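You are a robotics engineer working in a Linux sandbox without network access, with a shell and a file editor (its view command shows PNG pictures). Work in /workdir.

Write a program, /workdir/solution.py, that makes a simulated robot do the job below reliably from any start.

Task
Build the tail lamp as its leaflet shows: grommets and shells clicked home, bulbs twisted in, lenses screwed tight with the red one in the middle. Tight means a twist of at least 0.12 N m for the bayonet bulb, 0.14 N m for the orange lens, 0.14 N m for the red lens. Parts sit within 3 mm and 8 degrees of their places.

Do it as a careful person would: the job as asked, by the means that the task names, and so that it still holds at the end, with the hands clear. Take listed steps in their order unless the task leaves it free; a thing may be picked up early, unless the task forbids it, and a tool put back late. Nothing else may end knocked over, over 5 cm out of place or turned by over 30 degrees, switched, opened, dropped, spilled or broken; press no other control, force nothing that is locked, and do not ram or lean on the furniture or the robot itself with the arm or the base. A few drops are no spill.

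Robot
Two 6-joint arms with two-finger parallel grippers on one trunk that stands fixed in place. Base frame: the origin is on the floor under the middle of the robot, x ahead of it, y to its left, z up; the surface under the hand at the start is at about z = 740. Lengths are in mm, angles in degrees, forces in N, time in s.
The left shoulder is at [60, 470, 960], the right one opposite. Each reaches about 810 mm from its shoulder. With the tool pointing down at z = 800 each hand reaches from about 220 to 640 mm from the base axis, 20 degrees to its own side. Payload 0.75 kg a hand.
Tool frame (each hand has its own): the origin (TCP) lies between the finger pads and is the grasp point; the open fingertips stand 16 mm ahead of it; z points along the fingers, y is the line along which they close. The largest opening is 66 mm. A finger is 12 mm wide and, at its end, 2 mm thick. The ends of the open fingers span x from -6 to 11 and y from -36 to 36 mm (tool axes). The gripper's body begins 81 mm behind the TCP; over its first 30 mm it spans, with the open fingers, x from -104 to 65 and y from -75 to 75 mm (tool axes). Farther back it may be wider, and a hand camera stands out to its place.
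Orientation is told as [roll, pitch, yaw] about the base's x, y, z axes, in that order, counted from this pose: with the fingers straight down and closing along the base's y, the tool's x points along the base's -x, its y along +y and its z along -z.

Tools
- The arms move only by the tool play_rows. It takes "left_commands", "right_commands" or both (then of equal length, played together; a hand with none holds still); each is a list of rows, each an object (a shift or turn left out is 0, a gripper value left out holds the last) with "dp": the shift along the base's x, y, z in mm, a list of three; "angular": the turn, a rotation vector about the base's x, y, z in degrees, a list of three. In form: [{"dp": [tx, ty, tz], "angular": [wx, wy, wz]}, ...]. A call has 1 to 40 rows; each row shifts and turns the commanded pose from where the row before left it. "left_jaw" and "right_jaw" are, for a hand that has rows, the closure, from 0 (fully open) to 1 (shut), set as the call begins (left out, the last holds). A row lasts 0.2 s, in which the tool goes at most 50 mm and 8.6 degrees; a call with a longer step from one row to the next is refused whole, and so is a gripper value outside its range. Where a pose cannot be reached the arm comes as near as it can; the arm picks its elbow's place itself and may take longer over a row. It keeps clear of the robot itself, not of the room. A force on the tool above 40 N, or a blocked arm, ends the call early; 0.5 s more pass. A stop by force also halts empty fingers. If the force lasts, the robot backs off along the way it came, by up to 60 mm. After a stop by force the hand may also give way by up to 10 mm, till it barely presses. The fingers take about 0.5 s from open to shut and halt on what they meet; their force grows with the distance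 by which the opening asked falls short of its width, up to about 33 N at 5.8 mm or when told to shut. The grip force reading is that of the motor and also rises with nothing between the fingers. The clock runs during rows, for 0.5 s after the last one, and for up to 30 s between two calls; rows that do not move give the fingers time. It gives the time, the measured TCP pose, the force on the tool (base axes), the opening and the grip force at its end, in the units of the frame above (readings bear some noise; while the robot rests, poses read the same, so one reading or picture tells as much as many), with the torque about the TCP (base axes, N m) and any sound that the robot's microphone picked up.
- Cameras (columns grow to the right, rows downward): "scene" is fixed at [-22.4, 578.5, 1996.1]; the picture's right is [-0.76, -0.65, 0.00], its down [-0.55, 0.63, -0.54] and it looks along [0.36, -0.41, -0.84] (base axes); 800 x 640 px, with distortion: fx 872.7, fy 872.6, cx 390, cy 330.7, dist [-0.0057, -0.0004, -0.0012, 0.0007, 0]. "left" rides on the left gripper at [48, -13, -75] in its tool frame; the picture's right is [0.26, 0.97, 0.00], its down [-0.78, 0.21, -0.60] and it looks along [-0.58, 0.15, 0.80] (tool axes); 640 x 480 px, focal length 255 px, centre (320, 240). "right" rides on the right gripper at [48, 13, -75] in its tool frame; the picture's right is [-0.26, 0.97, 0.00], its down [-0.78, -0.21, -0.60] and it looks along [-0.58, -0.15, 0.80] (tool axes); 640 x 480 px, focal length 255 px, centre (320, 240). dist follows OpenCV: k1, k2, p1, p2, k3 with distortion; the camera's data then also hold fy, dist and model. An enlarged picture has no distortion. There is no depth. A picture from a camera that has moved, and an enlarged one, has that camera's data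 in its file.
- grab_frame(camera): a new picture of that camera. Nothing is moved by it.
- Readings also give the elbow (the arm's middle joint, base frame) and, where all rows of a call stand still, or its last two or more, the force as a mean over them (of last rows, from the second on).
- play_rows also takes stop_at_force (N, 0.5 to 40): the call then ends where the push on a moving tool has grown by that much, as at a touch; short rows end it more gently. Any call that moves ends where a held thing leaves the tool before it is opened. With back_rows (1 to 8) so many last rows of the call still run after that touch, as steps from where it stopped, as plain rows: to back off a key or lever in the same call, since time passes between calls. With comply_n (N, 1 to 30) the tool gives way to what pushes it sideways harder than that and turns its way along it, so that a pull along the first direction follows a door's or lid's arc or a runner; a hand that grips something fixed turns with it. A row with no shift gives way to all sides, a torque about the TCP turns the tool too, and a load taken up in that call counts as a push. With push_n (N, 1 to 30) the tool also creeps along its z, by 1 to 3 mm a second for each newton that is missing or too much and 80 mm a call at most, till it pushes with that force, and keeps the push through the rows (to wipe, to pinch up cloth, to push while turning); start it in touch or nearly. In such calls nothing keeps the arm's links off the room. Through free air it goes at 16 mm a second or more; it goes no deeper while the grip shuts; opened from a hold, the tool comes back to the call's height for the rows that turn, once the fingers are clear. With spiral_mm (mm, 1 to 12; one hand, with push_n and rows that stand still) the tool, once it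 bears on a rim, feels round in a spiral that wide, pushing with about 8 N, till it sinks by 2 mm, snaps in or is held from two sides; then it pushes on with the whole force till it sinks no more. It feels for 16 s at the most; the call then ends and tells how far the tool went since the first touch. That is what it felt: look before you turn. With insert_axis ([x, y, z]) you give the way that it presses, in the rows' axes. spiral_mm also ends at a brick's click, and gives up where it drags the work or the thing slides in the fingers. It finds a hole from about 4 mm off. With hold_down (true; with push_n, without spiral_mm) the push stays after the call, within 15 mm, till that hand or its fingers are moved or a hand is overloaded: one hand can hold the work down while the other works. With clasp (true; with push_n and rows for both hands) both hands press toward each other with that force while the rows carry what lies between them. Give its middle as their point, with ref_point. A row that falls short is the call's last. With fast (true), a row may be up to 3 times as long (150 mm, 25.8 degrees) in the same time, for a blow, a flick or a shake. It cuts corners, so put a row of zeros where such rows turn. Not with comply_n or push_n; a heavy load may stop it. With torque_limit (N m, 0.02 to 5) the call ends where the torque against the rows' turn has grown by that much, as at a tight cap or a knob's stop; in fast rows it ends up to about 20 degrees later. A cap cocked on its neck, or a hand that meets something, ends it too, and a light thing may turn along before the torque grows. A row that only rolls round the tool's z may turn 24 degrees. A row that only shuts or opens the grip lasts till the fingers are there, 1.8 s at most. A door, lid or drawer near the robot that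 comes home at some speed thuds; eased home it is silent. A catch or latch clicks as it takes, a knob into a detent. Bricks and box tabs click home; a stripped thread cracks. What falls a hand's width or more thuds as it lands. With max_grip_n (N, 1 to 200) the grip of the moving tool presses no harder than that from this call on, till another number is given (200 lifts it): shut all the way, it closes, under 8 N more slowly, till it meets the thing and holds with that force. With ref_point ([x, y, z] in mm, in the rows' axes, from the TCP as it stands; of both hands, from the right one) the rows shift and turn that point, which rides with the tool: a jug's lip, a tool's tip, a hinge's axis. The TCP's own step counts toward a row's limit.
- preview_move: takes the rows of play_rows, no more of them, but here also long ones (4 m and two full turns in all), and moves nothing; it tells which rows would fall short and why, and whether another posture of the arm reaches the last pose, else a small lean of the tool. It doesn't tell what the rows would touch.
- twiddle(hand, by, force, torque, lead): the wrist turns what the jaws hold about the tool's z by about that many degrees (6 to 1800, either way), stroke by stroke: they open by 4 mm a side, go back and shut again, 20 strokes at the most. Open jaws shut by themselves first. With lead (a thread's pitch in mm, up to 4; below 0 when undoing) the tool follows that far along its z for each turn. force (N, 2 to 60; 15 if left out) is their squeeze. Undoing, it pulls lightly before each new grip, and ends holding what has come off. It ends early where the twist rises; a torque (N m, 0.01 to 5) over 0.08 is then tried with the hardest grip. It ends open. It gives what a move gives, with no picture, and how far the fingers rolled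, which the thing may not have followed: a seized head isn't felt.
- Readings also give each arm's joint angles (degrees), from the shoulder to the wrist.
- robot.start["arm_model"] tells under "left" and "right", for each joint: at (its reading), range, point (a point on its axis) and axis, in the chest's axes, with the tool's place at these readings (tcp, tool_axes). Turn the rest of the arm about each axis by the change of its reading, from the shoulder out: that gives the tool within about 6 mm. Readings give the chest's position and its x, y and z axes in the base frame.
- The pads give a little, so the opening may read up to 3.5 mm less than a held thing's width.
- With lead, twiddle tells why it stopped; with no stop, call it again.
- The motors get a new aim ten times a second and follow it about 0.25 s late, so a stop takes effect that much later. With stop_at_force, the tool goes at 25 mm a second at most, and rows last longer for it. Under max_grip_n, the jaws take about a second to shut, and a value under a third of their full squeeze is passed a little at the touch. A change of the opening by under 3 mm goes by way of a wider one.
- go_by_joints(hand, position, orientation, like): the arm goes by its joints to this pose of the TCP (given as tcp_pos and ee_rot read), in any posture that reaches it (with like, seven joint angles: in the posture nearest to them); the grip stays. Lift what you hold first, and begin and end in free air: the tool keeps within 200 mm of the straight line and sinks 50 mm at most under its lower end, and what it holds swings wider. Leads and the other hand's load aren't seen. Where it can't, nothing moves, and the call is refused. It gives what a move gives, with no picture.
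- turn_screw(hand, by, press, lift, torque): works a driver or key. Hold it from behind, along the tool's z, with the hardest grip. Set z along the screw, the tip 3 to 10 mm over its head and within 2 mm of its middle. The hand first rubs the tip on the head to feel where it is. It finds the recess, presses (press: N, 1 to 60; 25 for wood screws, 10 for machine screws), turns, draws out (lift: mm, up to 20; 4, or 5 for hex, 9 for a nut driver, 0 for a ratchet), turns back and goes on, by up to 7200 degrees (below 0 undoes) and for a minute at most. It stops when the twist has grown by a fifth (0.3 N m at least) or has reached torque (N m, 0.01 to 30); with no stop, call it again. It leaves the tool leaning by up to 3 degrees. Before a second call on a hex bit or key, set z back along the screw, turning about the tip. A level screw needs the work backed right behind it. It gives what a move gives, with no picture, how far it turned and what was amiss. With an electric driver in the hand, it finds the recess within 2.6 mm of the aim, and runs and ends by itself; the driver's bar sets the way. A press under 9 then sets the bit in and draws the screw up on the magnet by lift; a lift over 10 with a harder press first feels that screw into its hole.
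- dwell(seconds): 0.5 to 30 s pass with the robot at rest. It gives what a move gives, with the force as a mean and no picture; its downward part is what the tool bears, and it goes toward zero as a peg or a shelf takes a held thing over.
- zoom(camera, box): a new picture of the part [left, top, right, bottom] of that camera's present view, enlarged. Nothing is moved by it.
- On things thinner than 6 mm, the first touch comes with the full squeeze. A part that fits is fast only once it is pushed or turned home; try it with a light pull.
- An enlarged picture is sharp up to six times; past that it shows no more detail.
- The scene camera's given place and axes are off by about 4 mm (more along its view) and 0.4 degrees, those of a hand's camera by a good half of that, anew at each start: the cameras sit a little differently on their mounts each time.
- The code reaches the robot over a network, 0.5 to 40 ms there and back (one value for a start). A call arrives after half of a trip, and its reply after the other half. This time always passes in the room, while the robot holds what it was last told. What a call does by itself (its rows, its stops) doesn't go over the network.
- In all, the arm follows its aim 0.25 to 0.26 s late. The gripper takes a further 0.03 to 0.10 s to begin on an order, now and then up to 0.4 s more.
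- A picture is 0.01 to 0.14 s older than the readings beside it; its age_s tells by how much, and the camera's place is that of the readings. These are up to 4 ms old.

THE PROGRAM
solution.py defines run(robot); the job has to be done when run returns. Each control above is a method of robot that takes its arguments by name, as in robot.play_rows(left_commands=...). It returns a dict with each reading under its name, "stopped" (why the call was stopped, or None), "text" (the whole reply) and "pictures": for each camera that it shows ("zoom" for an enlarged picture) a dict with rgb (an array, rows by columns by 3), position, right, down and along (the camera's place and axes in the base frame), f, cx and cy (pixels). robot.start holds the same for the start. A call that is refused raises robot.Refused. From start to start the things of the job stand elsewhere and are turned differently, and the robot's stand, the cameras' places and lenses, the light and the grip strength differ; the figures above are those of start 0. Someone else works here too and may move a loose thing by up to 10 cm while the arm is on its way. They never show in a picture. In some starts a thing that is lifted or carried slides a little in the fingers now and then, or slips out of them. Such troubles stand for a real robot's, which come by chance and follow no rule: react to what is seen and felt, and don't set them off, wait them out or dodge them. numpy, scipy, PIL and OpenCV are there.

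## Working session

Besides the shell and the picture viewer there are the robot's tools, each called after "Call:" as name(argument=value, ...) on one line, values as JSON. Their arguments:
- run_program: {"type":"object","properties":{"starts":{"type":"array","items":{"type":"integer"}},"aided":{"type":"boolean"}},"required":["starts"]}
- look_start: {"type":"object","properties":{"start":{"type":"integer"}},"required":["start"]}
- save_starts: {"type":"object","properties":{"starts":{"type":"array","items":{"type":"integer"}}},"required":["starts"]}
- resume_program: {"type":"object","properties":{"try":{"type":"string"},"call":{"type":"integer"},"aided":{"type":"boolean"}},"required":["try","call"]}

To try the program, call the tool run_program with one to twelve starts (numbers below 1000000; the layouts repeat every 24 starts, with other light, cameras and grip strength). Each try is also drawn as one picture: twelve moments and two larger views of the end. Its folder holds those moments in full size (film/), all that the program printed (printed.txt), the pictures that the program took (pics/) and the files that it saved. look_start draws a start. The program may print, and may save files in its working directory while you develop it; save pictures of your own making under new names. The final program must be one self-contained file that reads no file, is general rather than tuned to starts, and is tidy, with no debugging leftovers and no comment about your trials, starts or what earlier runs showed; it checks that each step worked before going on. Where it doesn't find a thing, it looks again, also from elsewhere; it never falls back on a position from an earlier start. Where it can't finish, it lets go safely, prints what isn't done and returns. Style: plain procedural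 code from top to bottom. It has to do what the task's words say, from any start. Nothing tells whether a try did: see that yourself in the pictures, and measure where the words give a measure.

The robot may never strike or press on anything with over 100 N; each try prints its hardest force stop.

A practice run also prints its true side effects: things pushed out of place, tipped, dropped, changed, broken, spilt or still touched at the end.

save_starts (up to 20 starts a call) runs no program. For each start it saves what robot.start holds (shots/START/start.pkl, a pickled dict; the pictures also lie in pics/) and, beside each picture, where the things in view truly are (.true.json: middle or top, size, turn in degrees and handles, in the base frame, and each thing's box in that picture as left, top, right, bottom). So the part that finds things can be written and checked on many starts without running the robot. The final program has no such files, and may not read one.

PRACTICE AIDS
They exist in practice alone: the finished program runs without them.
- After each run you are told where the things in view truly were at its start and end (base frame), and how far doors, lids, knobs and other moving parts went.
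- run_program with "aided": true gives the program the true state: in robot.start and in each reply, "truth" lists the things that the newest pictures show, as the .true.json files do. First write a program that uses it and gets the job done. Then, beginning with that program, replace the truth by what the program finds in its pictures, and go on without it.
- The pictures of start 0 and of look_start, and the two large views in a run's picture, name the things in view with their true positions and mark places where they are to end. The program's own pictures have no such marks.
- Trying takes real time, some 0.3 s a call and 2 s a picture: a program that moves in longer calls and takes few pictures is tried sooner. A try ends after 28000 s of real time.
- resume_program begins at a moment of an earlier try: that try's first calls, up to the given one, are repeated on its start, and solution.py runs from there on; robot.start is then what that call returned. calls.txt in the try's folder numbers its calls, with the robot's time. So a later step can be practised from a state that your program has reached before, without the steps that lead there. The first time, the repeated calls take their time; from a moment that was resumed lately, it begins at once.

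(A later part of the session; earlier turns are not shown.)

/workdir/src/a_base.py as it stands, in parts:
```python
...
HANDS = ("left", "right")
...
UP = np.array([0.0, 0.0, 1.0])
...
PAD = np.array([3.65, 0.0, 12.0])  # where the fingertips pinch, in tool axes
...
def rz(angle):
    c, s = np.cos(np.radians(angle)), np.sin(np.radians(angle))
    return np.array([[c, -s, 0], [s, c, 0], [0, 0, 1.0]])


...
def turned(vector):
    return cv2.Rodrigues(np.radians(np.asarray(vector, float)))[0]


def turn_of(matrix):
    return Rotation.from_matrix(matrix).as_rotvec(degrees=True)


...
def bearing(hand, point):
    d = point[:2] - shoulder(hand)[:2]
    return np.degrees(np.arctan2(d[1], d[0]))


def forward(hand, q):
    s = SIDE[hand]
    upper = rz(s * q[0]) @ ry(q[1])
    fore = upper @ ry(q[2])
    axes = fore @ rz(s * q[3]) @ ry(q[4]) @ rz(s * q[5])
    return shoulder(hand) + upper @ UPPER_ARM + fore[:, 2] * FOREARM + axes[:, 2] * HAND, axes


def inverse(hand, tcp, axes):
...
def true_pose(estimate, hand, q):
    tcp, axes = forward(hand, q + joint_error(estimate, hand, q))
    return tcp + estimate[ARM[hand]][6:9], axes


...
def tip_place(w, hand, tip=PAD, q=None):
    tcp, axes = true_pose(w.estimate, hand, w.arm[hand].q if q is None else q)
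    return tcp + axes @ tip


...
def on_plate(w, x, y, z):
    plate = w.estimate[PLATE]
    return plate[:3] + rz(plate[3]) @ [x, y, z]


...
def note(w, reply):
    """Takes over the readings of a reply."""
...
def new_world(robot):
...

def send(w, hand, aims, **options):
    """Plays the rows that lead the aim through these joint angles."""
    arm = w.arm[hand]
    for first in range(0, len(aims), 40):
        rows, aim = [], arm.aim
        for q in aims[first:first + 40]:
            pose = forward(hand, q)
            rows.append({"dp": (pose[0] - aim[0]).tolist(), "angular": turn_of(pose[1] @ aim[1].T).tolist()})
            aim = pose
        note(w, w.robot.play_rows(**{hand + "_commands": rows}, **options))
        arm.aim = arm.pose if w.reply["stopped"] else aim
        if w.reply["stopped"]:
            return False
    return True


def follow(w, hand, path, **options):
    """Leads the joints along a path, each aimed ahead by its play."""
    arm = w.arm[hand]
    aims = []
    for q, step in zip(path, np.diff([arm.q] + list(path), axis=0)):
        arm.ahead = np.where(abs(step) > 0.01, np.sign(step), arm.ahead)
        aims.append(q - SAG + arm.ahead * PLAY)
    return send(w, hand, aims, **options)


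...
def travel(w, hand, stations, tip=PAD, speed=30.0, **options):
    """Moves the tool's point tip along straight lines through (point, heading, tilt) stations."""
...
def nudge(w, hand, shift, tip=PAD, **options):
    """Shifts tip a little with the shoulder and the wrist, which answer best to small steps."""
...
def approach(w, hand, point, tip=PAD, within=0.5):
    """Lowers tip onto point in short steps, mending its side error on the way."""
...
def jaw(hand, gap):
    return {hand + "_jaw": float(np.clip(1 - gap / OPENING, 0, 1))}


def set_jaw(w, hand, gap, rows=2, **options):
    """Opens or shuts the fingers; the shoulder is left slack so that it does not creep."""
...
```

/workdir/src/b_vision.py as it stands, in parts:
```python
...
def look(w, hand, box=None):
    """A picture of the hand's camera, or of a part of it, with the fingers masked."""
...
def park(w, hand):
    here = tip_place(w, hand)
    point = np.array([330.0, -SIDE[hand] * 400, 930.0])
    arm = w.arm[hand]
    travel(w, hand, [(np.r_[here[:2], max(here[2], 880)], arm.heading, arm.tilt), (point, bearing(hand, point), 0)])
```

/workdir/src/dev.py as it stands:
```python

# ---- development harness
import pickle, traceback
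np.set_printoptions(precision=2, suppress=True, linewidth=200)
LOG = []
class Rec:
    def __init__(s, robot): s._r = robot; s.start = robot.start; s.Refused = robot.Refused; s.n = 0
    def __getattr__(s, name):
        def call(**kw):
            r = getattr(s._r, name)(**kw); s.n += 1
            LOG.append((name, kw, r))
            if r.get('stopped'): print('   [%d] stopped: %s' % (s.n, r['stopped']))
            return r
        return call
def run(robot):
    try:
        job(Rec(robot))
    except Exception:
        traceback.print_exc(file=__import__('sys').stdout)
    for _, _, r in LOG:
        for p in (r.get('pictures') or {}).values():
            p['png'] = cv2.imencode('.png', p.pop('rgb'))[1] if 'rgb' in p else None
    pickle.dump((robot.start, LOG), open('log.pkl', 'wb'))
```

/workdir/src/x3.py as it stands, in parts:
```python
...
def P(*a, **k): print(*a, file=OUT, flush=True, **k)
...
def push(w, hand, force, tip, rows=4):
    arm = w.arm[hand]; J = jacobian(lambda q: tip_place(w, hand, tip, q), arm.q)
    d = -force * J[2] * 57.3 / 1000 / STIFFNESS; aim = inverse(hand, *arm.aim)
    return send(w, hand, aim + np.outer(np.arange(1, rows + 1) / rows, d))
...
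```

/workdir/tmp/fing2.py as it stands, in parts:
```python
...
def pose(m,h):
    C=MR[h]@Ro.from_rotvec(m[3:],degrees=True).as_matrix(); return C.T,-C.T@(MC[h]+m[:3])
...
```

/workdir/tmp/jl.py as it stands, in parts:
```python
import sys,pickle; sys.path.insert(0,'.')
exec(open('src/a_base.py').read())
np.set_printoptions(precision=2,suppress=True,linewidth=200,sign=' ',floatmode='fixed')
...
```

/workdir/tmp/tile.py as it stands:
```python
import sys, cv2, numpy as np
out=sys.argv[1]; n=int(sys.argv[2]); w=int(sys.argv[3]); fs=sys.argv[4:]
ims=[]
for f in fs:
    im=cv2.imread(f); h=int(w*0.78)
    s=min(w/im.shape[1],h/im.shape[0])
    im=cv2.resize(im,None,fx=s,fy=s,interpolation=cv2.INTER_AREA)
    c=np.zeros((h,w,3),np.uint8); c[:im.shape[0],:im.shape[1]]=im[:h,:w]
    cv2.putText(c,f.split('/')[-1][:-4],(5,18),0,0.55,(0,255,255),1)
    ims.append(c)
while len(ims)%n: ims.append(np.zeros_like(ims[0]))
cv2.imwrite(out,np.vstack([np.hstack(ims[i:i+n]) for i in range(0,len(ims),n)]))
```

View /workdir/tmp/a.png

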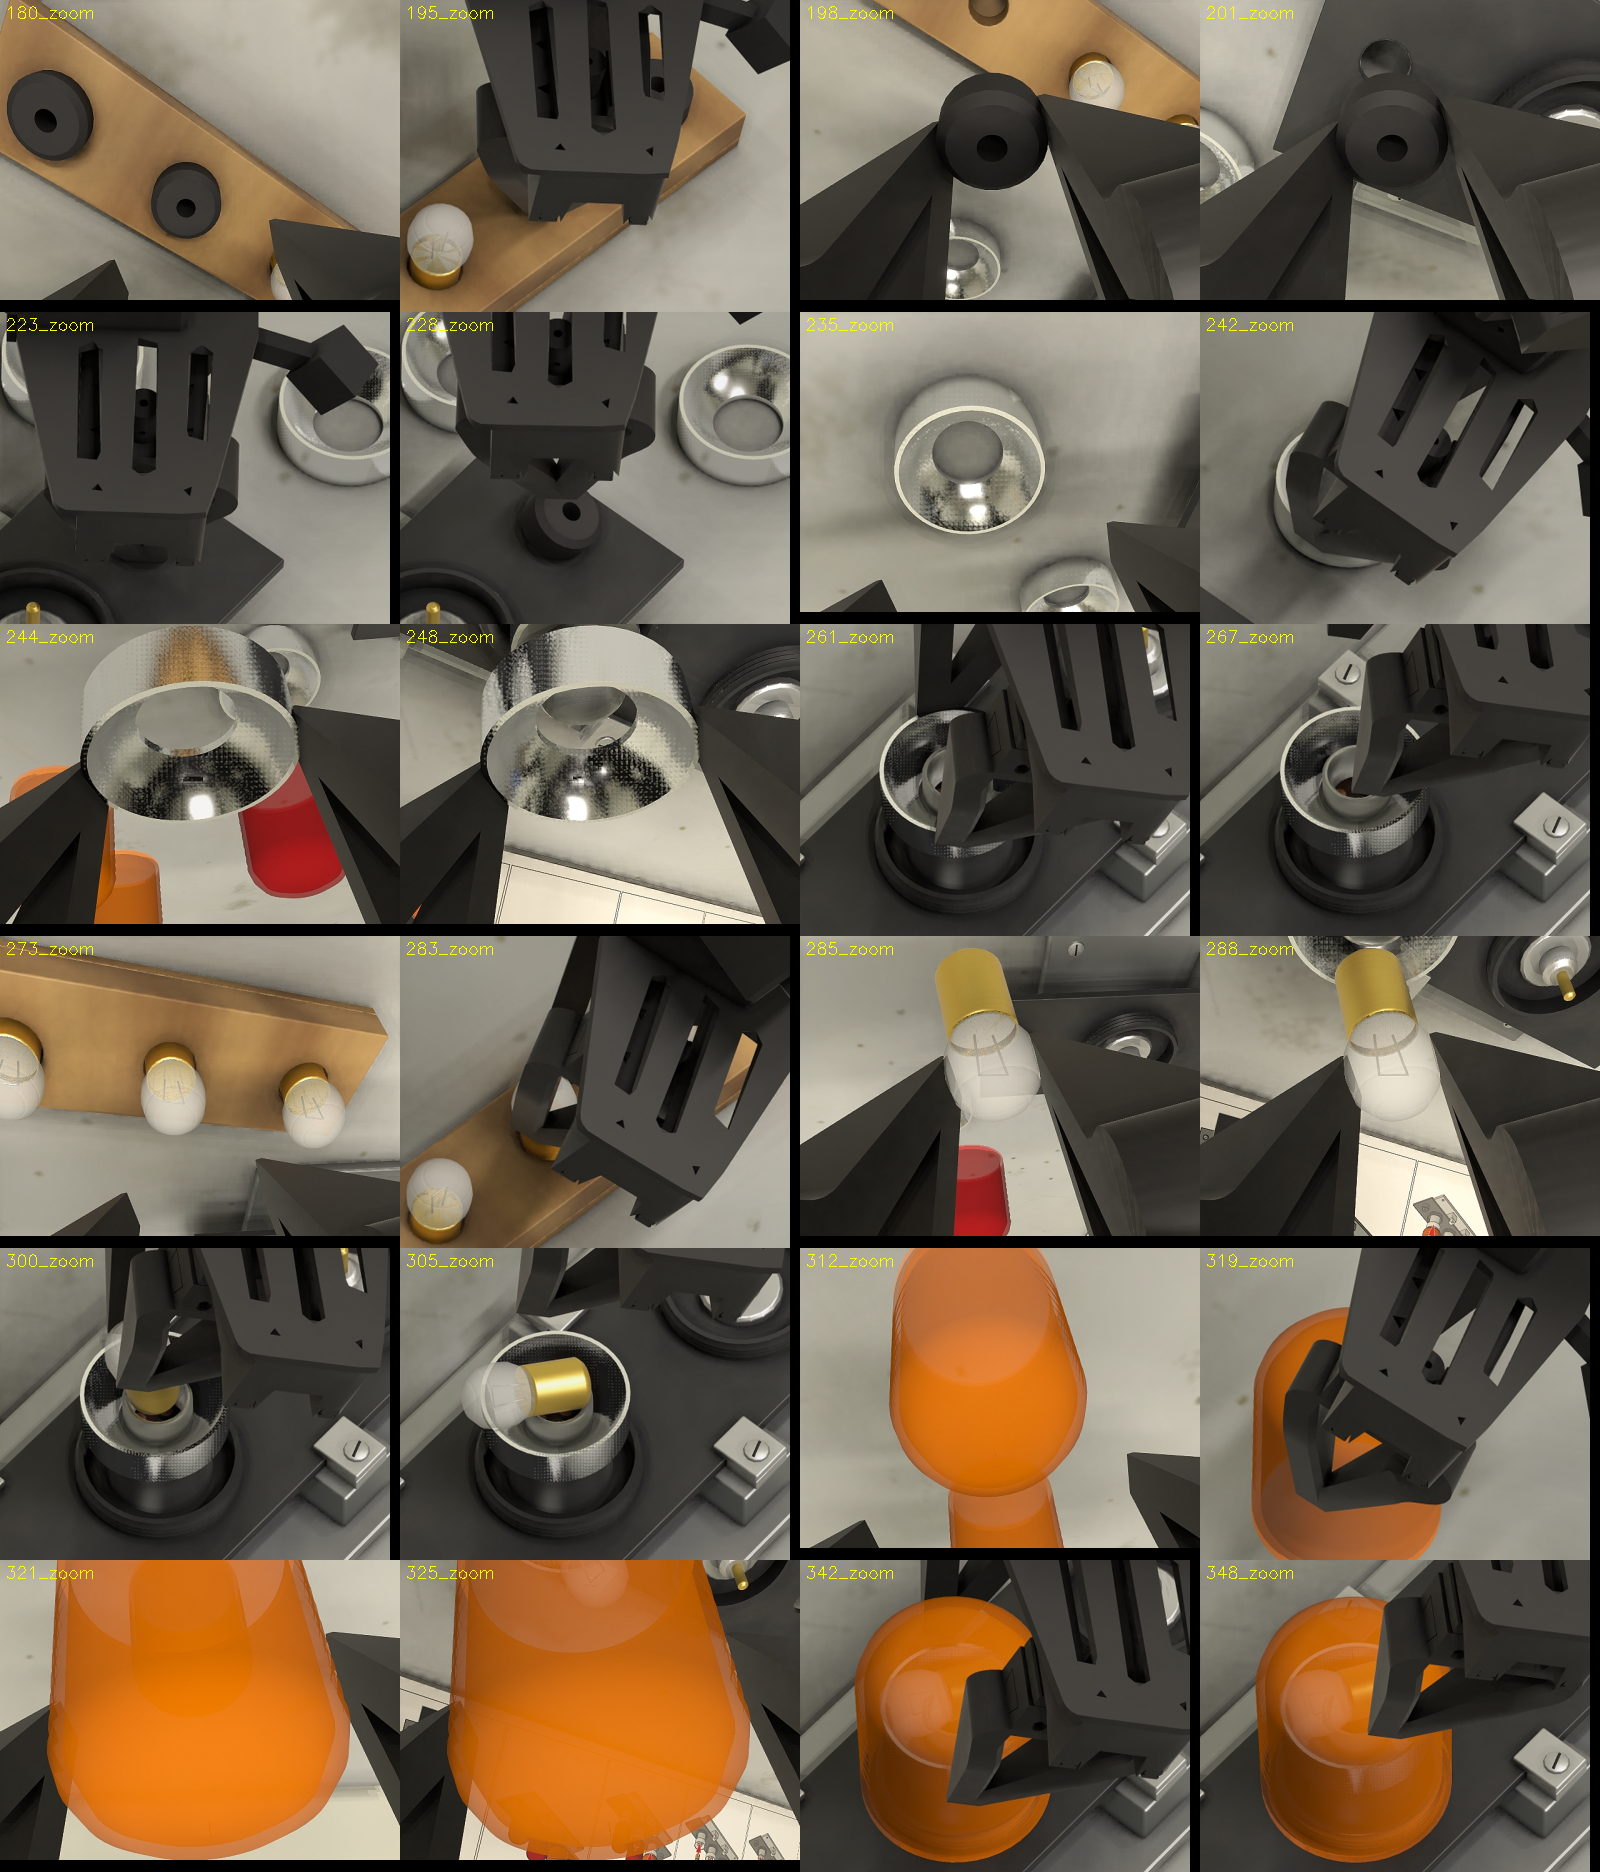

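```bash
cd /workdir; P=runs/019_start9/pics; python3 tmp/tile.py tmp/a.png 4 400 $(ls $P/*zoom.png | sed -n 1,20p);  python3 tmp/tile.py tmp/b.png 4 400 $(ls $P/*zoom.png | sed -n 21,42p); cat runs/019_start9/printed.txt; sed -n 140,152p runs/019_start9/calls.txt | cut -c1-200
```

```text
   [145] stopped: stopped in row 8 (left hand): the force on the tool passed its limit at 40 N (the readings are from after the stop); the commanded pose is now the measured one
   [148] stopped: stopped in row 4 (left hand): the force on the tool passed its limit at 48 N (the readings are from after the stop); the commanded pose is now the measured one
140 160.7 s play_rows
141 162.0 s play_rows
142 162.1 s zoom
143 163.0 s play_rows
144 164.1 s play_rows
145 166.1 s play_rows
146 166.1 s grab_frame
147 166.1 s zoom
148 167.3 s play_rows
149 171.8 s play_rows
150 174.5 s play_rows
151 174.5 s grab_frame
152 177.5 s play_rows
```

View /workdir/tmp/a.png

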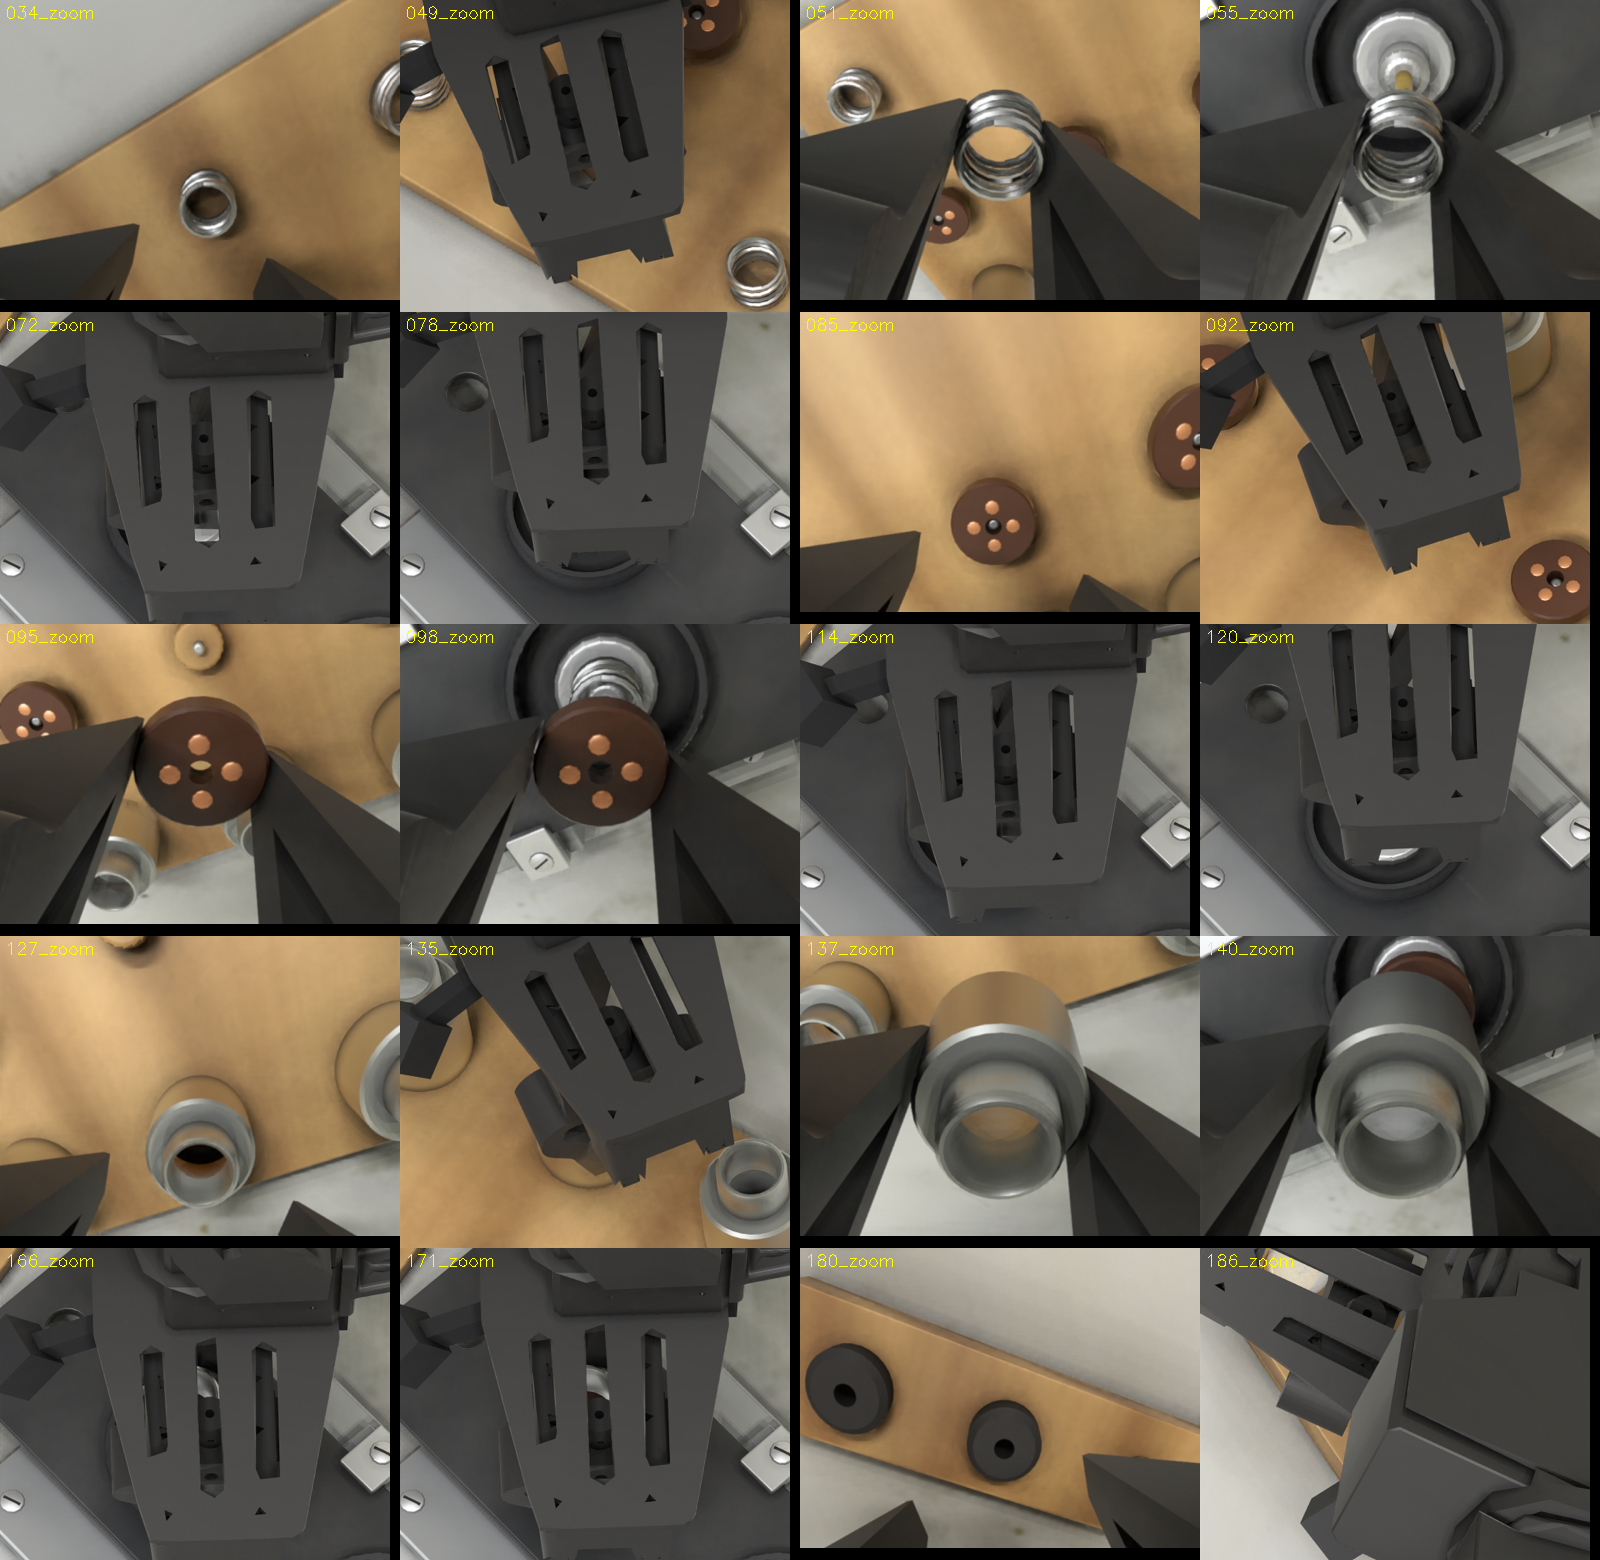

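View /workdir/tmp/b.png

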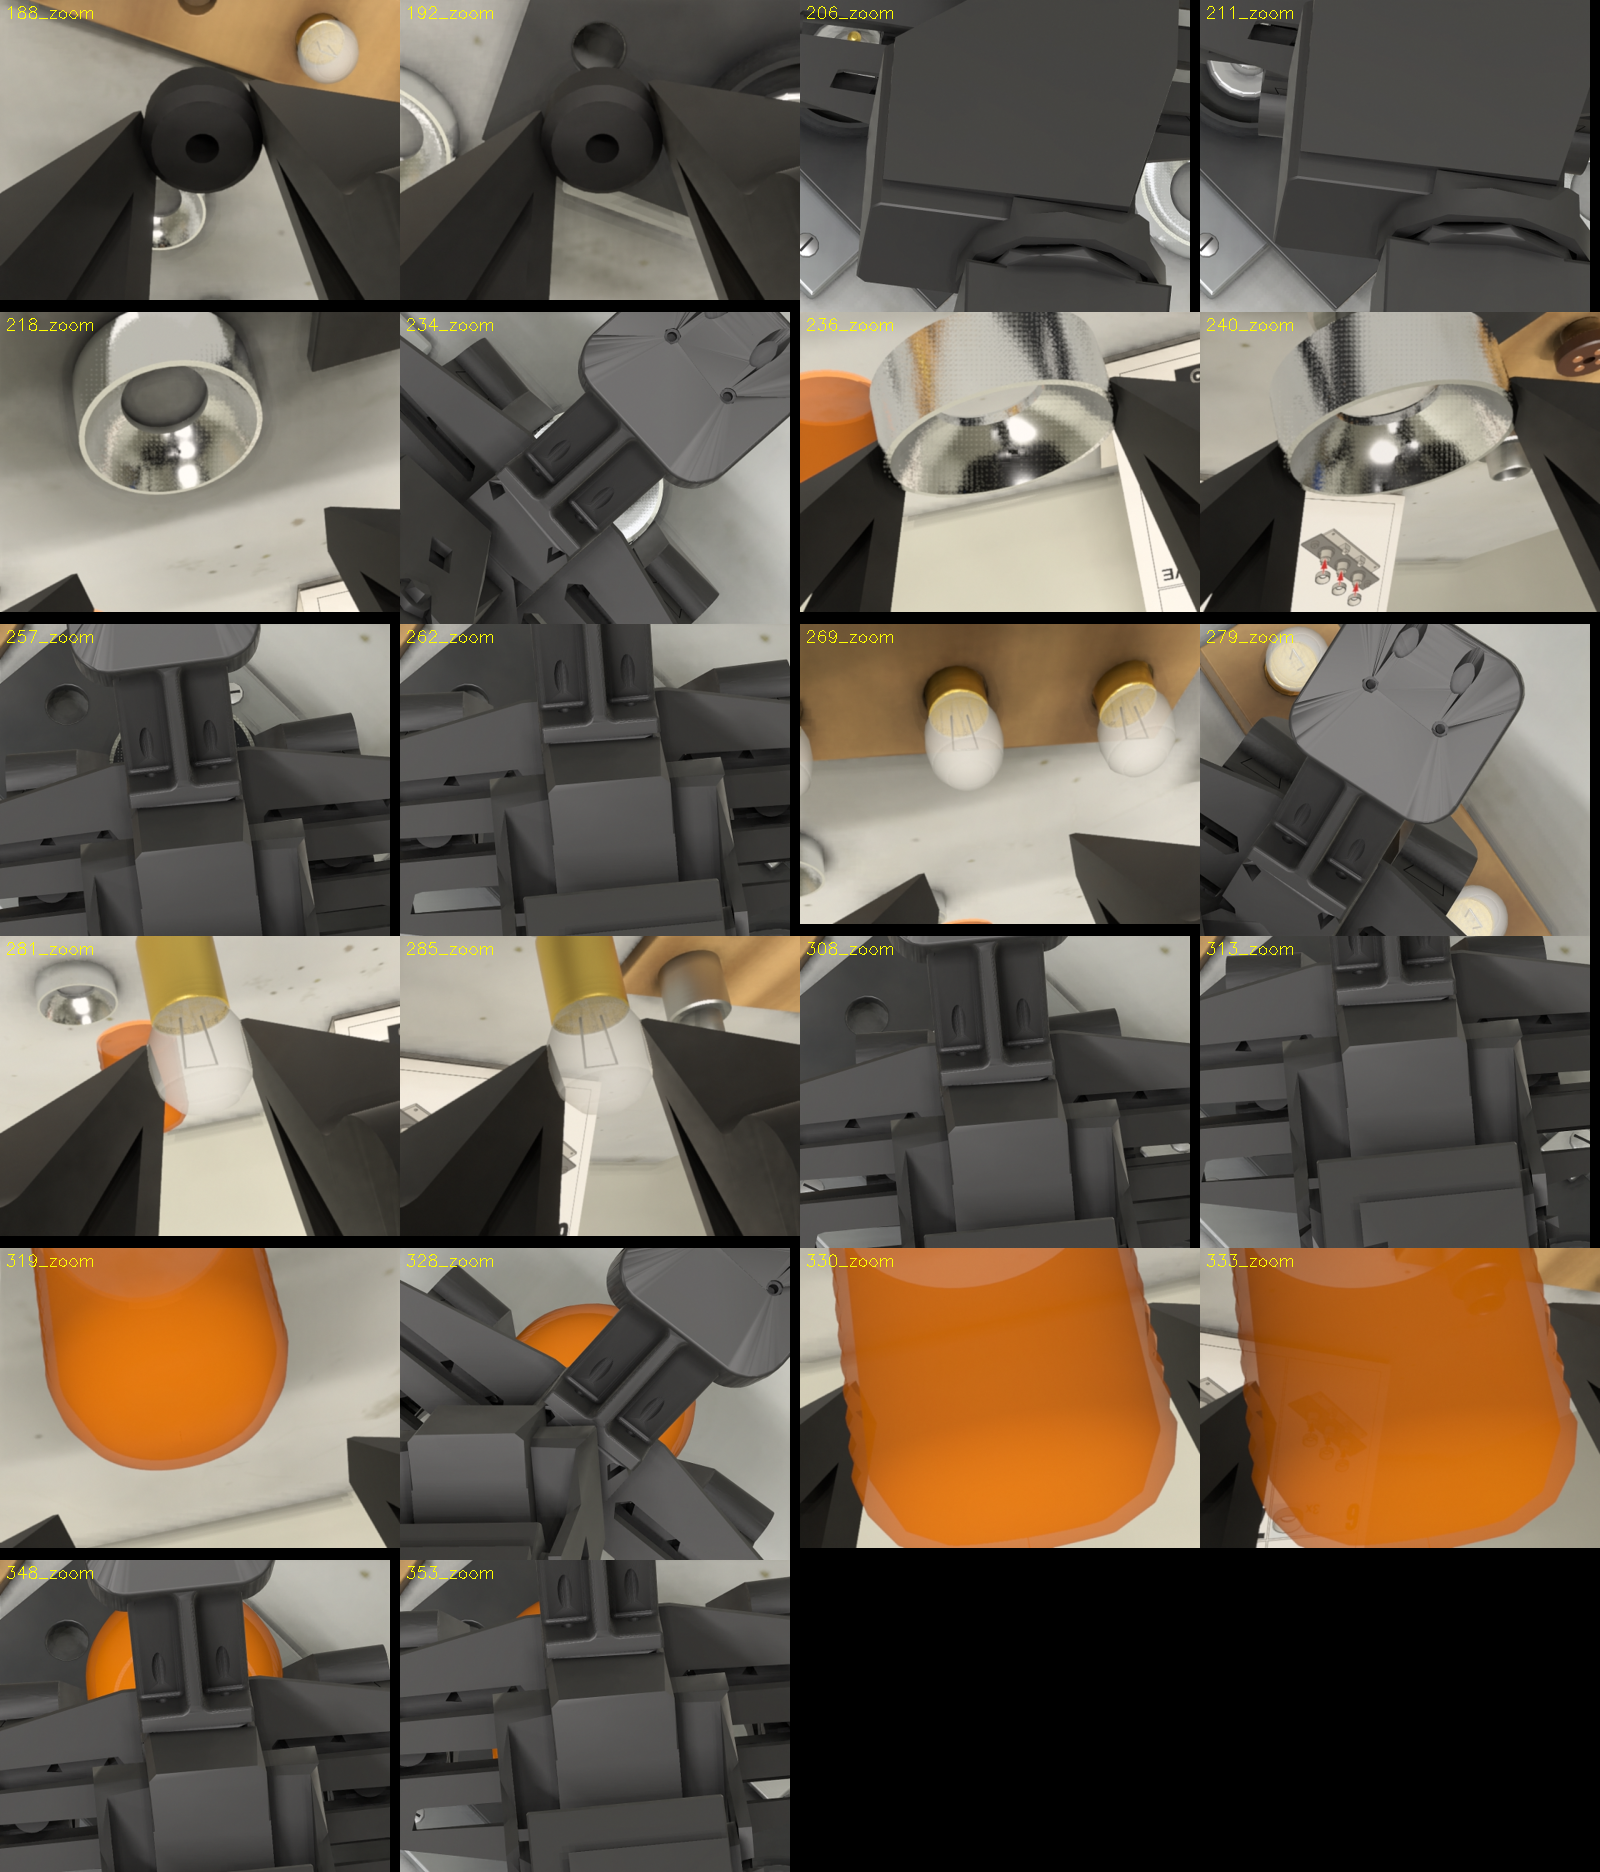

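```bash
cd /workdir; cat > tmp/t1.py <<'E'
import pickle,sys,numpy as np
for s in (0,9,21):
    st,L=pickle.load(open(f'runs/019_start{s}/log.pkl','rb'))
    print('start',s)
    last=None
    for i,(n,kw,r) in enumerate(L):
        if 'heard' in r['text']: print(i+1,n,[l for l in r['text'].split('\n') if 'heard' in l], {k:v for k,v in r.items() if k in('heard','sound','sounds')})
        for t in r.get('truth',[]) or []:
            if t['name'].startswith('mount'):
                z=(t['name'],t['centre'],t['size'],t.get('tilt'))
                if z!=last: print('  ',i+1,z); last=z
print(L[140][2].keys()); print(L[136][2]['text'])
E
python3 tmp/t1.py; python3 - <<'E'
import json,glob
for f in glob.glob('/workdir/shots/[0-3]/pics/*.true.json')[:1]:
    print(open(f).read()[:1500])
E
grep -l mounting shots/*/pics/*.true.json | head
```

```text
start 0
135 play_rows ['heard: snap'] {'heard': 'snap'}
227 play_rows ['heard: pop'] {'heard': 'pop'}
228 play_rows ['heard: snap'] {'heard': 'snap'}
start 9
136 play_rows ['heard: snap'] {'heard': 'snap'}
268 play_rows ['heard: pop'] {'heard': 'pop'}
start 21
137 play_rows ['heard: snap'] {'heard': 'snap'}
dict_keys(['stopped', 'text', 'time', 'left_tcp_pos', 'left_ee_rot', 'left_contact_force', 'left_moment', 'left_finger_gap', 'left_grasp_force', 'left_joint angles', 'left_elbow', 'right_tcp_pos', 'right_ee_rot', 'right_contact_force', 'right_moment', 'right_finger_gap', 'right_grasp_force', 'right_joint angles', 'right_elbow', "left joints allow a turn about the tool's z of", 'chest position', 'chest axes', 'truth', 'pictures'])
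time: 168.1
left_tcp_pos: [493.1, -54.6, 786.2]
left_ee_rot: [3.1, -29.4, -54.0]
left_contact_force: [-10.8, 14.0, 8.5]
left_moment: [-0.05, 0.13, 0.07]
left_finger_gap: 30.2
left_grasp_force: 22.9
left_joint angles: [50.9, 62.9, 0.0, 43.3, -2.3, 44.4, -1.1]
left_elbow: [243.5, 242.6, 1045.7]
right_tcp_pos: [332.1, -408.6, 951.8]
right_ee_rot: [-2.3, -0.4, 13.0]
right_contact_force: [0.5, -0.8, -0.4]
right_moment: [-0.01, -0.01, 0.04]
right_finger_gap: 54.2
right_grasp_force: 0.1
right_joint angles: [14.4, -11.1, 0.0, 123.6, -2.5, 67.2, 2.3]
right_elbow: [58.5, -470.3, 1264.4]
left joints allow a turn about the tool's z of: [170.0, -170.0]
chest position: [-0.3, 0.2, 959.9]
chest axes: [[1.0, 0.0, 0.0003], [0.0, 1.0, -0.0002], [-0.0003, 0.0002, 1.0]]
heard: snap
{"time_s": 0.0, "things": [{"name": "coil spring", "centre": [471.0, 412.0, 755.0], "size": [18.0, 18.0, 14.0], "yaw": -119.0, "tilt": 0, "foot_top_z": [748.0, 762.0], "box": [267, 517, 279, 531]}, {"name": "brown rivet disc", "centre": [522.0, 384.0, 759.0], "size": [26.0, 26.0, 6.0], "yaw": -119.0, "tilt": 0, "foot_top_z": [756.0, 762.0], "box": [245, 484, 263, 501]}, {"name": "chrome reflector", "centre": [554.0, -180.0, 747.0], "size": [43.0, 43.0, 14.0], "yaw": -92.0, "tilt": 0, "foot_top_z": [740.0, 754.0], "box": [381, 239, 402, 258]}, {"name": "coil spring", "centre": [442.0, 359.0, 755.0], "size": [18.0, 18.0, 14.0], "yaw": -49.0, "tilt": 0, "foot_top_z": [748.0, 762.0], "box": [302, 494, 313, 508]}, {"name": "brown rivet disc", "centre": [493.0, 331.0, 759.0], "size": [26.0, 26.0, 6.0], "yaw": -94.0, "tilt": 0, "foot_top_z": [756.0, 762.0], "box": [279, 462, 296, 479]}, {"name": "chrome reflector", "centre": [482.0, -231.0, 747.0], "size": [43.0, 43.0, 14.0], "yaw": -93.0, "tilt": 0, "foot_top_z": [740.0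, 754.0], "box": [423, 233, 444, 253]}, {"name": "coil spring", "centre": [413.0, 306.0, 755.0], "size": [18.0, 18.0, 14.0], "yaw": 21.0, "tilt": 0, "foot_top_z": [748.0, 762.0], "box": [335, 472, 346, 486]}, {"name": "brown rivet disc", "centre": [464.0, 279.0, 759.0], "size": [26.0, 26.0, 6.0], "yaw": -69.0, "tilt": 0, "foot_top_z": [756.0, 762.0], "box": [313, 442, 328, 458]}, {"name": "chrome reflector", "centre": [442.0, -388.0, 747.0], "size": [43.0, 43.0, 14.0
```

```bash
cd /workdir; ls pics tmp runs/019_start9/film; ls runs/019_start9/pics | sed -n 120,200p | grep png | tr '\n' ' '
```

```text
pics:

runs/019_start9/film:
00_0s.png
01_30s.png
02_51s.png
03_73s.png
04_90s.png
05_113s.png
06_135s.png
07_167s.png
08_201s.png
09_252s.png
10_298s.png
11_353s.png

tmp:
a.png
b.png
click.py
err.py
err2.py
fing.py
fing2.py
fits.pkl
fits2.pkl
head.py
jl.py
kin.py
m0.png
m1.png
m2.png
m3.png
mont.py
o_15_1.png
o_15_10.png
o_15_13.png
o_15_16.png
o_15_19.png
o_15_22.png
o_15_25.png
o_15_28.png
o_15_31.png
o_15_34.png
o_15_37.png
o_15_4.png
o_15_40.png
o_15_43.png
o_15_46.png
o_15_49.png
o_15_52.png
o_15_55.png
o_15_58.png
o_15_61.png
o_15_64.png
o_15_7.png
o_9_1.png
o_9_10.png
o_9_13.png
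o_9_16.png
o_9_19.png
o_9_22.png
o_9_25.png
o_9_28.png
o_9_31.png
o_9_34.png
o_9_37.png
o_9_4.png
o_9_40.png
o_9_43.png
o_9_46.png
o_9_49.png
o_9_52.png
o_9_55.png
o_9_58.png
o_9_61.png
o_9_64.png
o_9_7.png
ortho.py
plate0.py
plate1.py
plate2.py
st.py
stiff.py
t1.py
tile.py
top.py
top0.png
top1.png
vis0.py
240_zoom.png 257_zoom.png 261_right.png 262_zoom.png 265_right.png 268_right.png 269_zoom.png 279_zoom.png 281_zoom.png 284_right.png 285_zoom.png 308_zoom.png 312_right.png 313_zoom.png 316_right.png 318_right.png 319_zoom.png 328_zoom.png 330_zoom.png 332_right.png 333_zoom.png 348_zoom.png 352_right.png 353_zoom.png 
```

View /workdir/runs/019_start9/film.png

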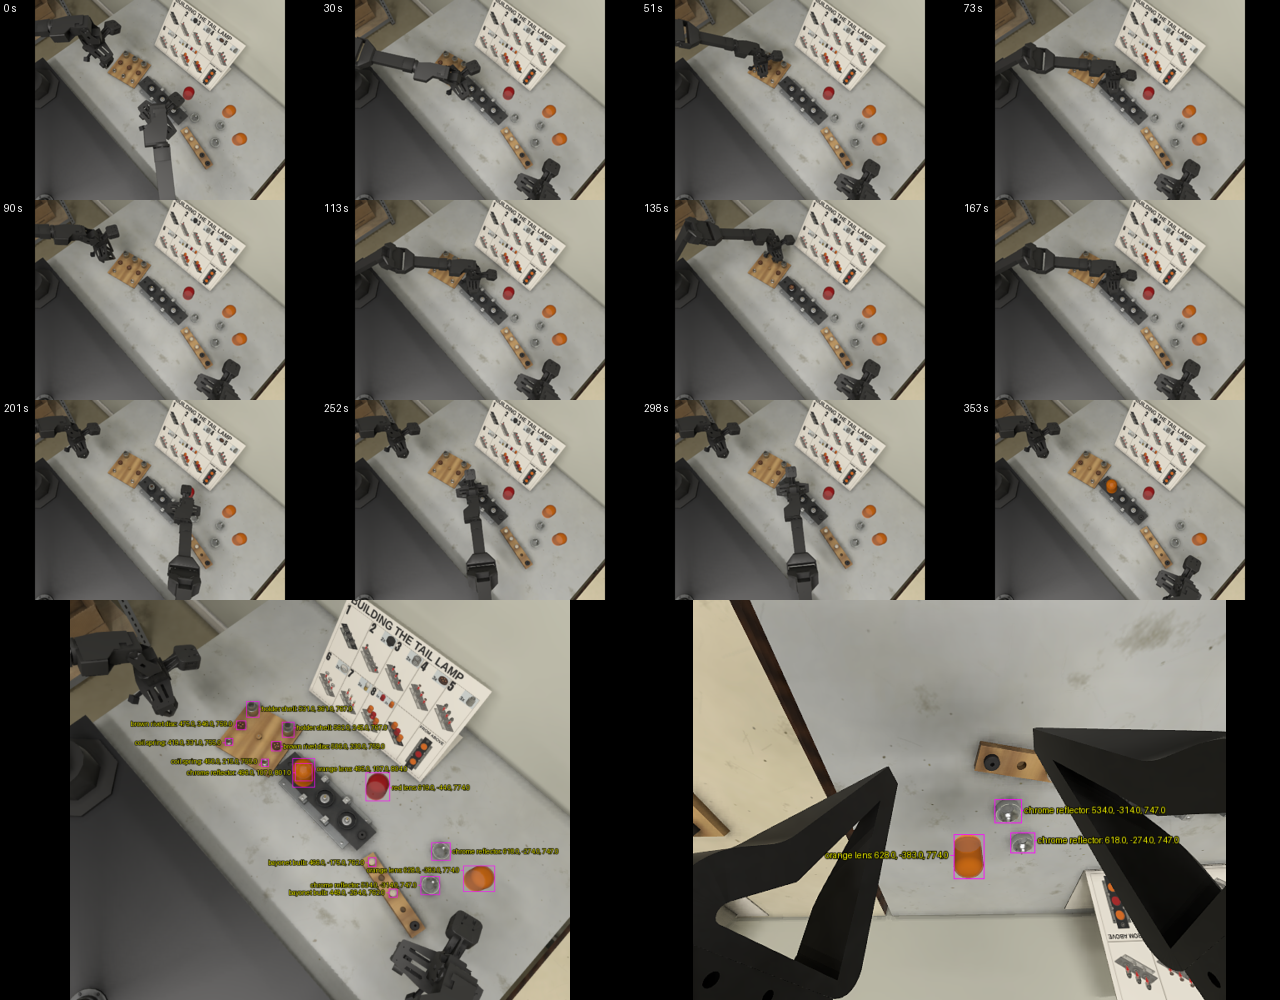

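```bash
cd /workdir; python3 - <<'E'
s=open('src/a_base.py').read()
old=s[s.index('def send('):s.index('def follow(')]
new='''def send(w, hand, aims, **options):
    """Plays the rows that lead the aim through these joint angles; tells whether all were played."""
    arm = w.arm[hand]
    poses = [arm.aim]
    for q in aims:
        (place, axes), (goal, goal_axes) = poses[-1], forward(hand, q)
        turn = turn_of(goal_axes @ axes.T)
        count = 1 + int(max(np.linalg.norm(goal - place) / 48, np.linalg.norm(turn) / 8.3))
        poses += [(place + (goal - place) * k / count, turned(turn * k / count) @ axes) for k in range(1, count + 1)]
    for first in range(0, len(poses) - 1, 40):
        leg = poses[first:first + 41]
        rows = [{"dp": (b[0] - a[0]).tolist(), "angular": turn_of(b[1] @ a[1].T).tolist()} for a, b in zip(leg, leg[1:])]
        note(w, w.robot.play_rows(**{hand + "_commands": rows}, **options))
        arm.aim = arm.pose if w.reply["stopped"] else leg[-1]
        if w.reply["stopped"]:
            return False
    return True


'''
open('src/a_base.py','w').write(s.replace(old,new))
E
cat > src/xr.py <<'E'
def old_world(robot, d, call):
    import re
    st, L = pickle.load(open('/workdir/runs/%s/log.pkl' % d, 'rb'))
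    w = new_world(SimpleNamespace(start=st)); w.robot = robot; robot.start = st; robot.n = call
    rows = open('/workdir/runs/%s/notes.txt' % d).read().split('\n')[3:6]
    w.estimate = np.array([float(x) for r in rows for x in r.strip('[] ').split()])
    w.spread = w.spread * 0.002
    for n, kw, r in L[:call]:
        note(w, r)
        for h in HANDS:
            a = w.arm[h]
            for row in kw.get(h + '_commands', []): a.aim = (a.aim[0] + row['dp'], turned(row['angular']) @ a.aim[1])
            if r['stopped'] and h + '_commands' in kw: a.aim = a.pose
    for h in HANDS:
        a = w.arm[h]; ax = true_pose(w.estimate, h, a.q)[1]
        a.heading = np.degrees(np.arctan2(-ax[0, 1], ax[1, 1])); a.tilt = np.degrees(np.arctan2(ax[:2, 2] @ [np.cos(np.radians(a.heading)), np.sin(np.radians(a.heading))], -ax[2, 2]))
    return w
def st2(w, hand, ref, tip=PAD):
    a = w.arm[hand]
    return '[%d] %s F%s M%s gap %.1f/%.0f q6 %.1f %s' % (w.robot.n, (tip_place(w, hand, tip) - ref).round(1), a.force.round(), a.moment, a.gap, w.reply[hand + '_grasp_force'], a.q[5], w.reply.get('heard') or '')
E
cat > src/x4.py <<'E'
def job(robot):
    global OUT
    OUT = open('notes.txt', 'w'); w = old_world(robot, '019_start9', 279)
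    park(w, 'right')
    # grommet side view and push
    hand = 'right'; g = on_plate(w, 0, -136, 0); hd = bearing(hand, g)
    travel(w, hand, [(g + UP * 100, hd, 20), (g + [0, 0, 25] + rz(hd) @ [-45, 0, 0], hd, 45)], **jaw(hand, 66)); look(w, hand); look(w, hand, [240, 140, 400, 260])
    travel(w, hand, [(g + UP * 50, hd, 0)], **jaw(hand, 0)); tip = np.array([3.65, 0, 15.7])
    approach(w, hand, g + UP * 20, tip)
    for k in range(12):
        e = g - tip_place(w, hand, tip); nudge(w, hand, np.r_[.5 * e[:2], -2], tip); P(st2(w, hand, g, tip))
        if w.arm[hand].force[2] > 6: break
    for k in range(12):
        push(w, hand, 4, tip); P('push', st2(w, hand, g, tip))
        if w.arm[hand].force[2] > 33 or w.reply.get('heard'): break
    travel(w, hand, [(g + UP * 50, hd, 0), (g + [0, 0, 25] + rz(hd) @ [-45, 0, 0], hd, 45)], **jaw(hand, 66)); look(w, hand); look(w, hand, [240, 140, 400, 260])
    park(w, 'right')
    hand = 'left'; s = on_plate(w, 0, 82, 0); hd = bearing(hand, s) + 60
    travel(w, hand, [(s + UP * 120, hd, 0), (s + UP * 80, hd, 0)], **jaw(hand, 32)); look(w, hand, [220, 100, 420, 250])
    approach(w, hand, s + UP * 53); P('at bulb', st2(w, hand, s))
    set_jaw(w, hand, 0, rows=4, max_grip_n=25); P('shut', st2(w, hand, s))
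    for k in range(4):
        push(w, hand, 3, PAD); P('push', st2(w, hand, s))
        if w.arm[hand].force[2] > 9 or w.reply.get('heard'): break
    arm = w.arm[hand]
    for k in range(24):
        aim = inverse(hand, *arm.aim); c = tip_place(w, hand, PAD); pose = forward(hand, aim); pv = pose[0] + pose[1] @ PAD
        R = rz(-5); send(w, hand, [inverse(hand, pv + R @ (pose[0] - pv), R @ pose[1])]); P('turn', 5 * k + 5, st2(w, hand, s))
        if k % 4 == 0: look(w, hand, [260, 140, 380, 230])
        if abs(arm.moment[2]) > .5: break
    follow(w, hand, [arm.q] * 2); set_jaw(w, hand, 32, rows=3); travel(w, hand, [(s + UP * 100, hd - 100, 0)], speed=10)
    P(robot.grab_frame(camera=hand)['truth']); park(w, hand)
E
sed -n '/^def P(/,/^def truth/p' src/x3.py | head -n -1 > src/xu.py; cat src/a_base.py src/b_vision.py src/xu.py src/xr.py src/x4.py src/dev.py > solution.py; python3 -c "
import solution as S
from types import SimpleNamespace as N
w=S.old_world(N(),'019_start9',279); print(w.estimate, w.arm['right'].heading, w.arm['right'].tilt, S.tip_place(w,'right'), w.arm['right'].aim[0], w.arm['right'].pose[0],w.arm['left'].aim[0], w.arm['left'].pose[0])"; sed -n 274,282p runs/019_start9/calls.txt
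```

```text
[ -0.04  -0.29   0.04   0.87  -0.91   2.39  -2.95   2.38   0.38   1.97   1.09  -0.77  -0.03  -0.12  -0.36   0.12  -0.23  -0.23  -0.12   1.34  -1.77  -1.08  -6.84  -2.34  -1.1   -2.57  -1.45   3.21
  -0.27  -0.05   0.35   0.1  495.06  25.   766.02   0.04] 53.12740448507654 41.79486749099595 [495.71 108.5  887.21] [499.28 103.82 920.23] [496.7 102.1 892.2] [335.48 400.09 946.91] [335.2 400.  945. ]
274 301.9 s play_rows
275 303.0 s play_rows
276 305.3 s play_rows
277 305.3 s grab_frame
278 305.3 s zoom
279 306.9 s play_rows
280 310.6 s play_rows
281 310.6 s grab_frame
282 313.5 s play_rows
```

Call:
resume_program(try="019_start9", call=279, aided=true)

```text
start 9: the program ran to its end; ended at 754 s after 176 calls; force stops 2, the hardest at 48 N; side effects: none; picture: runs/020_start9/film.png
truly, at the start (base frame, mm): coil spring middle [419.0, 331.0, 755.0], turned -75.0 degrees; brown rivet disc middle [475.0, 346.0, 759.0], turned -75.0 degrees; chrome reflector middle [552.0, -158.0, 747.0], turned -100.0 degrees; coil spring middle [435.0, 273.0, 755.0], turned -5.0 degrees; brown rivet disc middle [491.0, 288.0, 759.0], turned -50.0 degrees; chrome reflector middle [618.0, -274.0, 747.0], turned -93.0 degrees; coil spring middle [450.0, 215.0, 755.0], turned 65.0 degrees; brown rivet disc middle [506.0, 231.0, 759.0], turned -25.0 degrees; chrome reflector middle [534.0, -314.0, 747.0], turned -82.0 degrees; holder shell middle [531.0, 361.0, 767.0], turned -75.0 degrees; bayonet bulb middle [466.0, -178.0, 762.0], turned -101.0 degrees; orange lens middle [699.0, -255.0, 774.0], turned -98.0 degrees; holder shell middle [547.0, 304.0, 767.0], turned -75.0 degrees; bayonet bulb middle [457.0, -222.0, 762.0], turned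 -101.0 degrees; red lens middle [619.0, -44.0, 774.0], turned -89.0 degrees; holder shell middle [562.0, 246.0, 767.0], turned -75.0 degrees
truly, at the end (base frame, mm): coil spring middle [419.0, 331.0, 755.0], turned -75.0 degrees; brown rivet disc middle [475.0, 346.0, 759.0], turned -75.0 degrees; chrome reflector middle [496.0, 107.0, 801.0], turned -41.0 degrees; chrome reflector middle [618.0, -274.0, 747.0], turned -93.0 degrees; coil spring middle [450.0, 215.0, 755.0], turned 65.0 degrees; brown rivet disc middle [506.0, 230.0, 759.0], turned -25.0 degrees; chrome reflector middle [534.0, -314.0, 747.0], turned -82.0 degrees; holder shell middle [531.0, 361.0, 767.0], turned -75.0 degrees; bayonet bulb middle [466.0, -175.0, 762.0], turned -101.0 degrees; orange lens middle [699.0, -255.0, 774.0], turned -98.0 degrees; holder shell middle [495.0, 107.0, 787.0], turned -93.0 degrees; bayonet bulb middle [495.0, 107.0, 809.0], turned -131.0 degrees; red lens middle [619.0, -44.0, 774.0], turned -89.0 degrees; holder shell middle [562.0, 245.0, 767.0], turned -75.0 degrees; bayonet bulb middle [449.0, -264.0, 762.0], turned -101.0 degrees; orange lens middle [628.0, -383.0, 774.0], turned -79.0 degrees
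```

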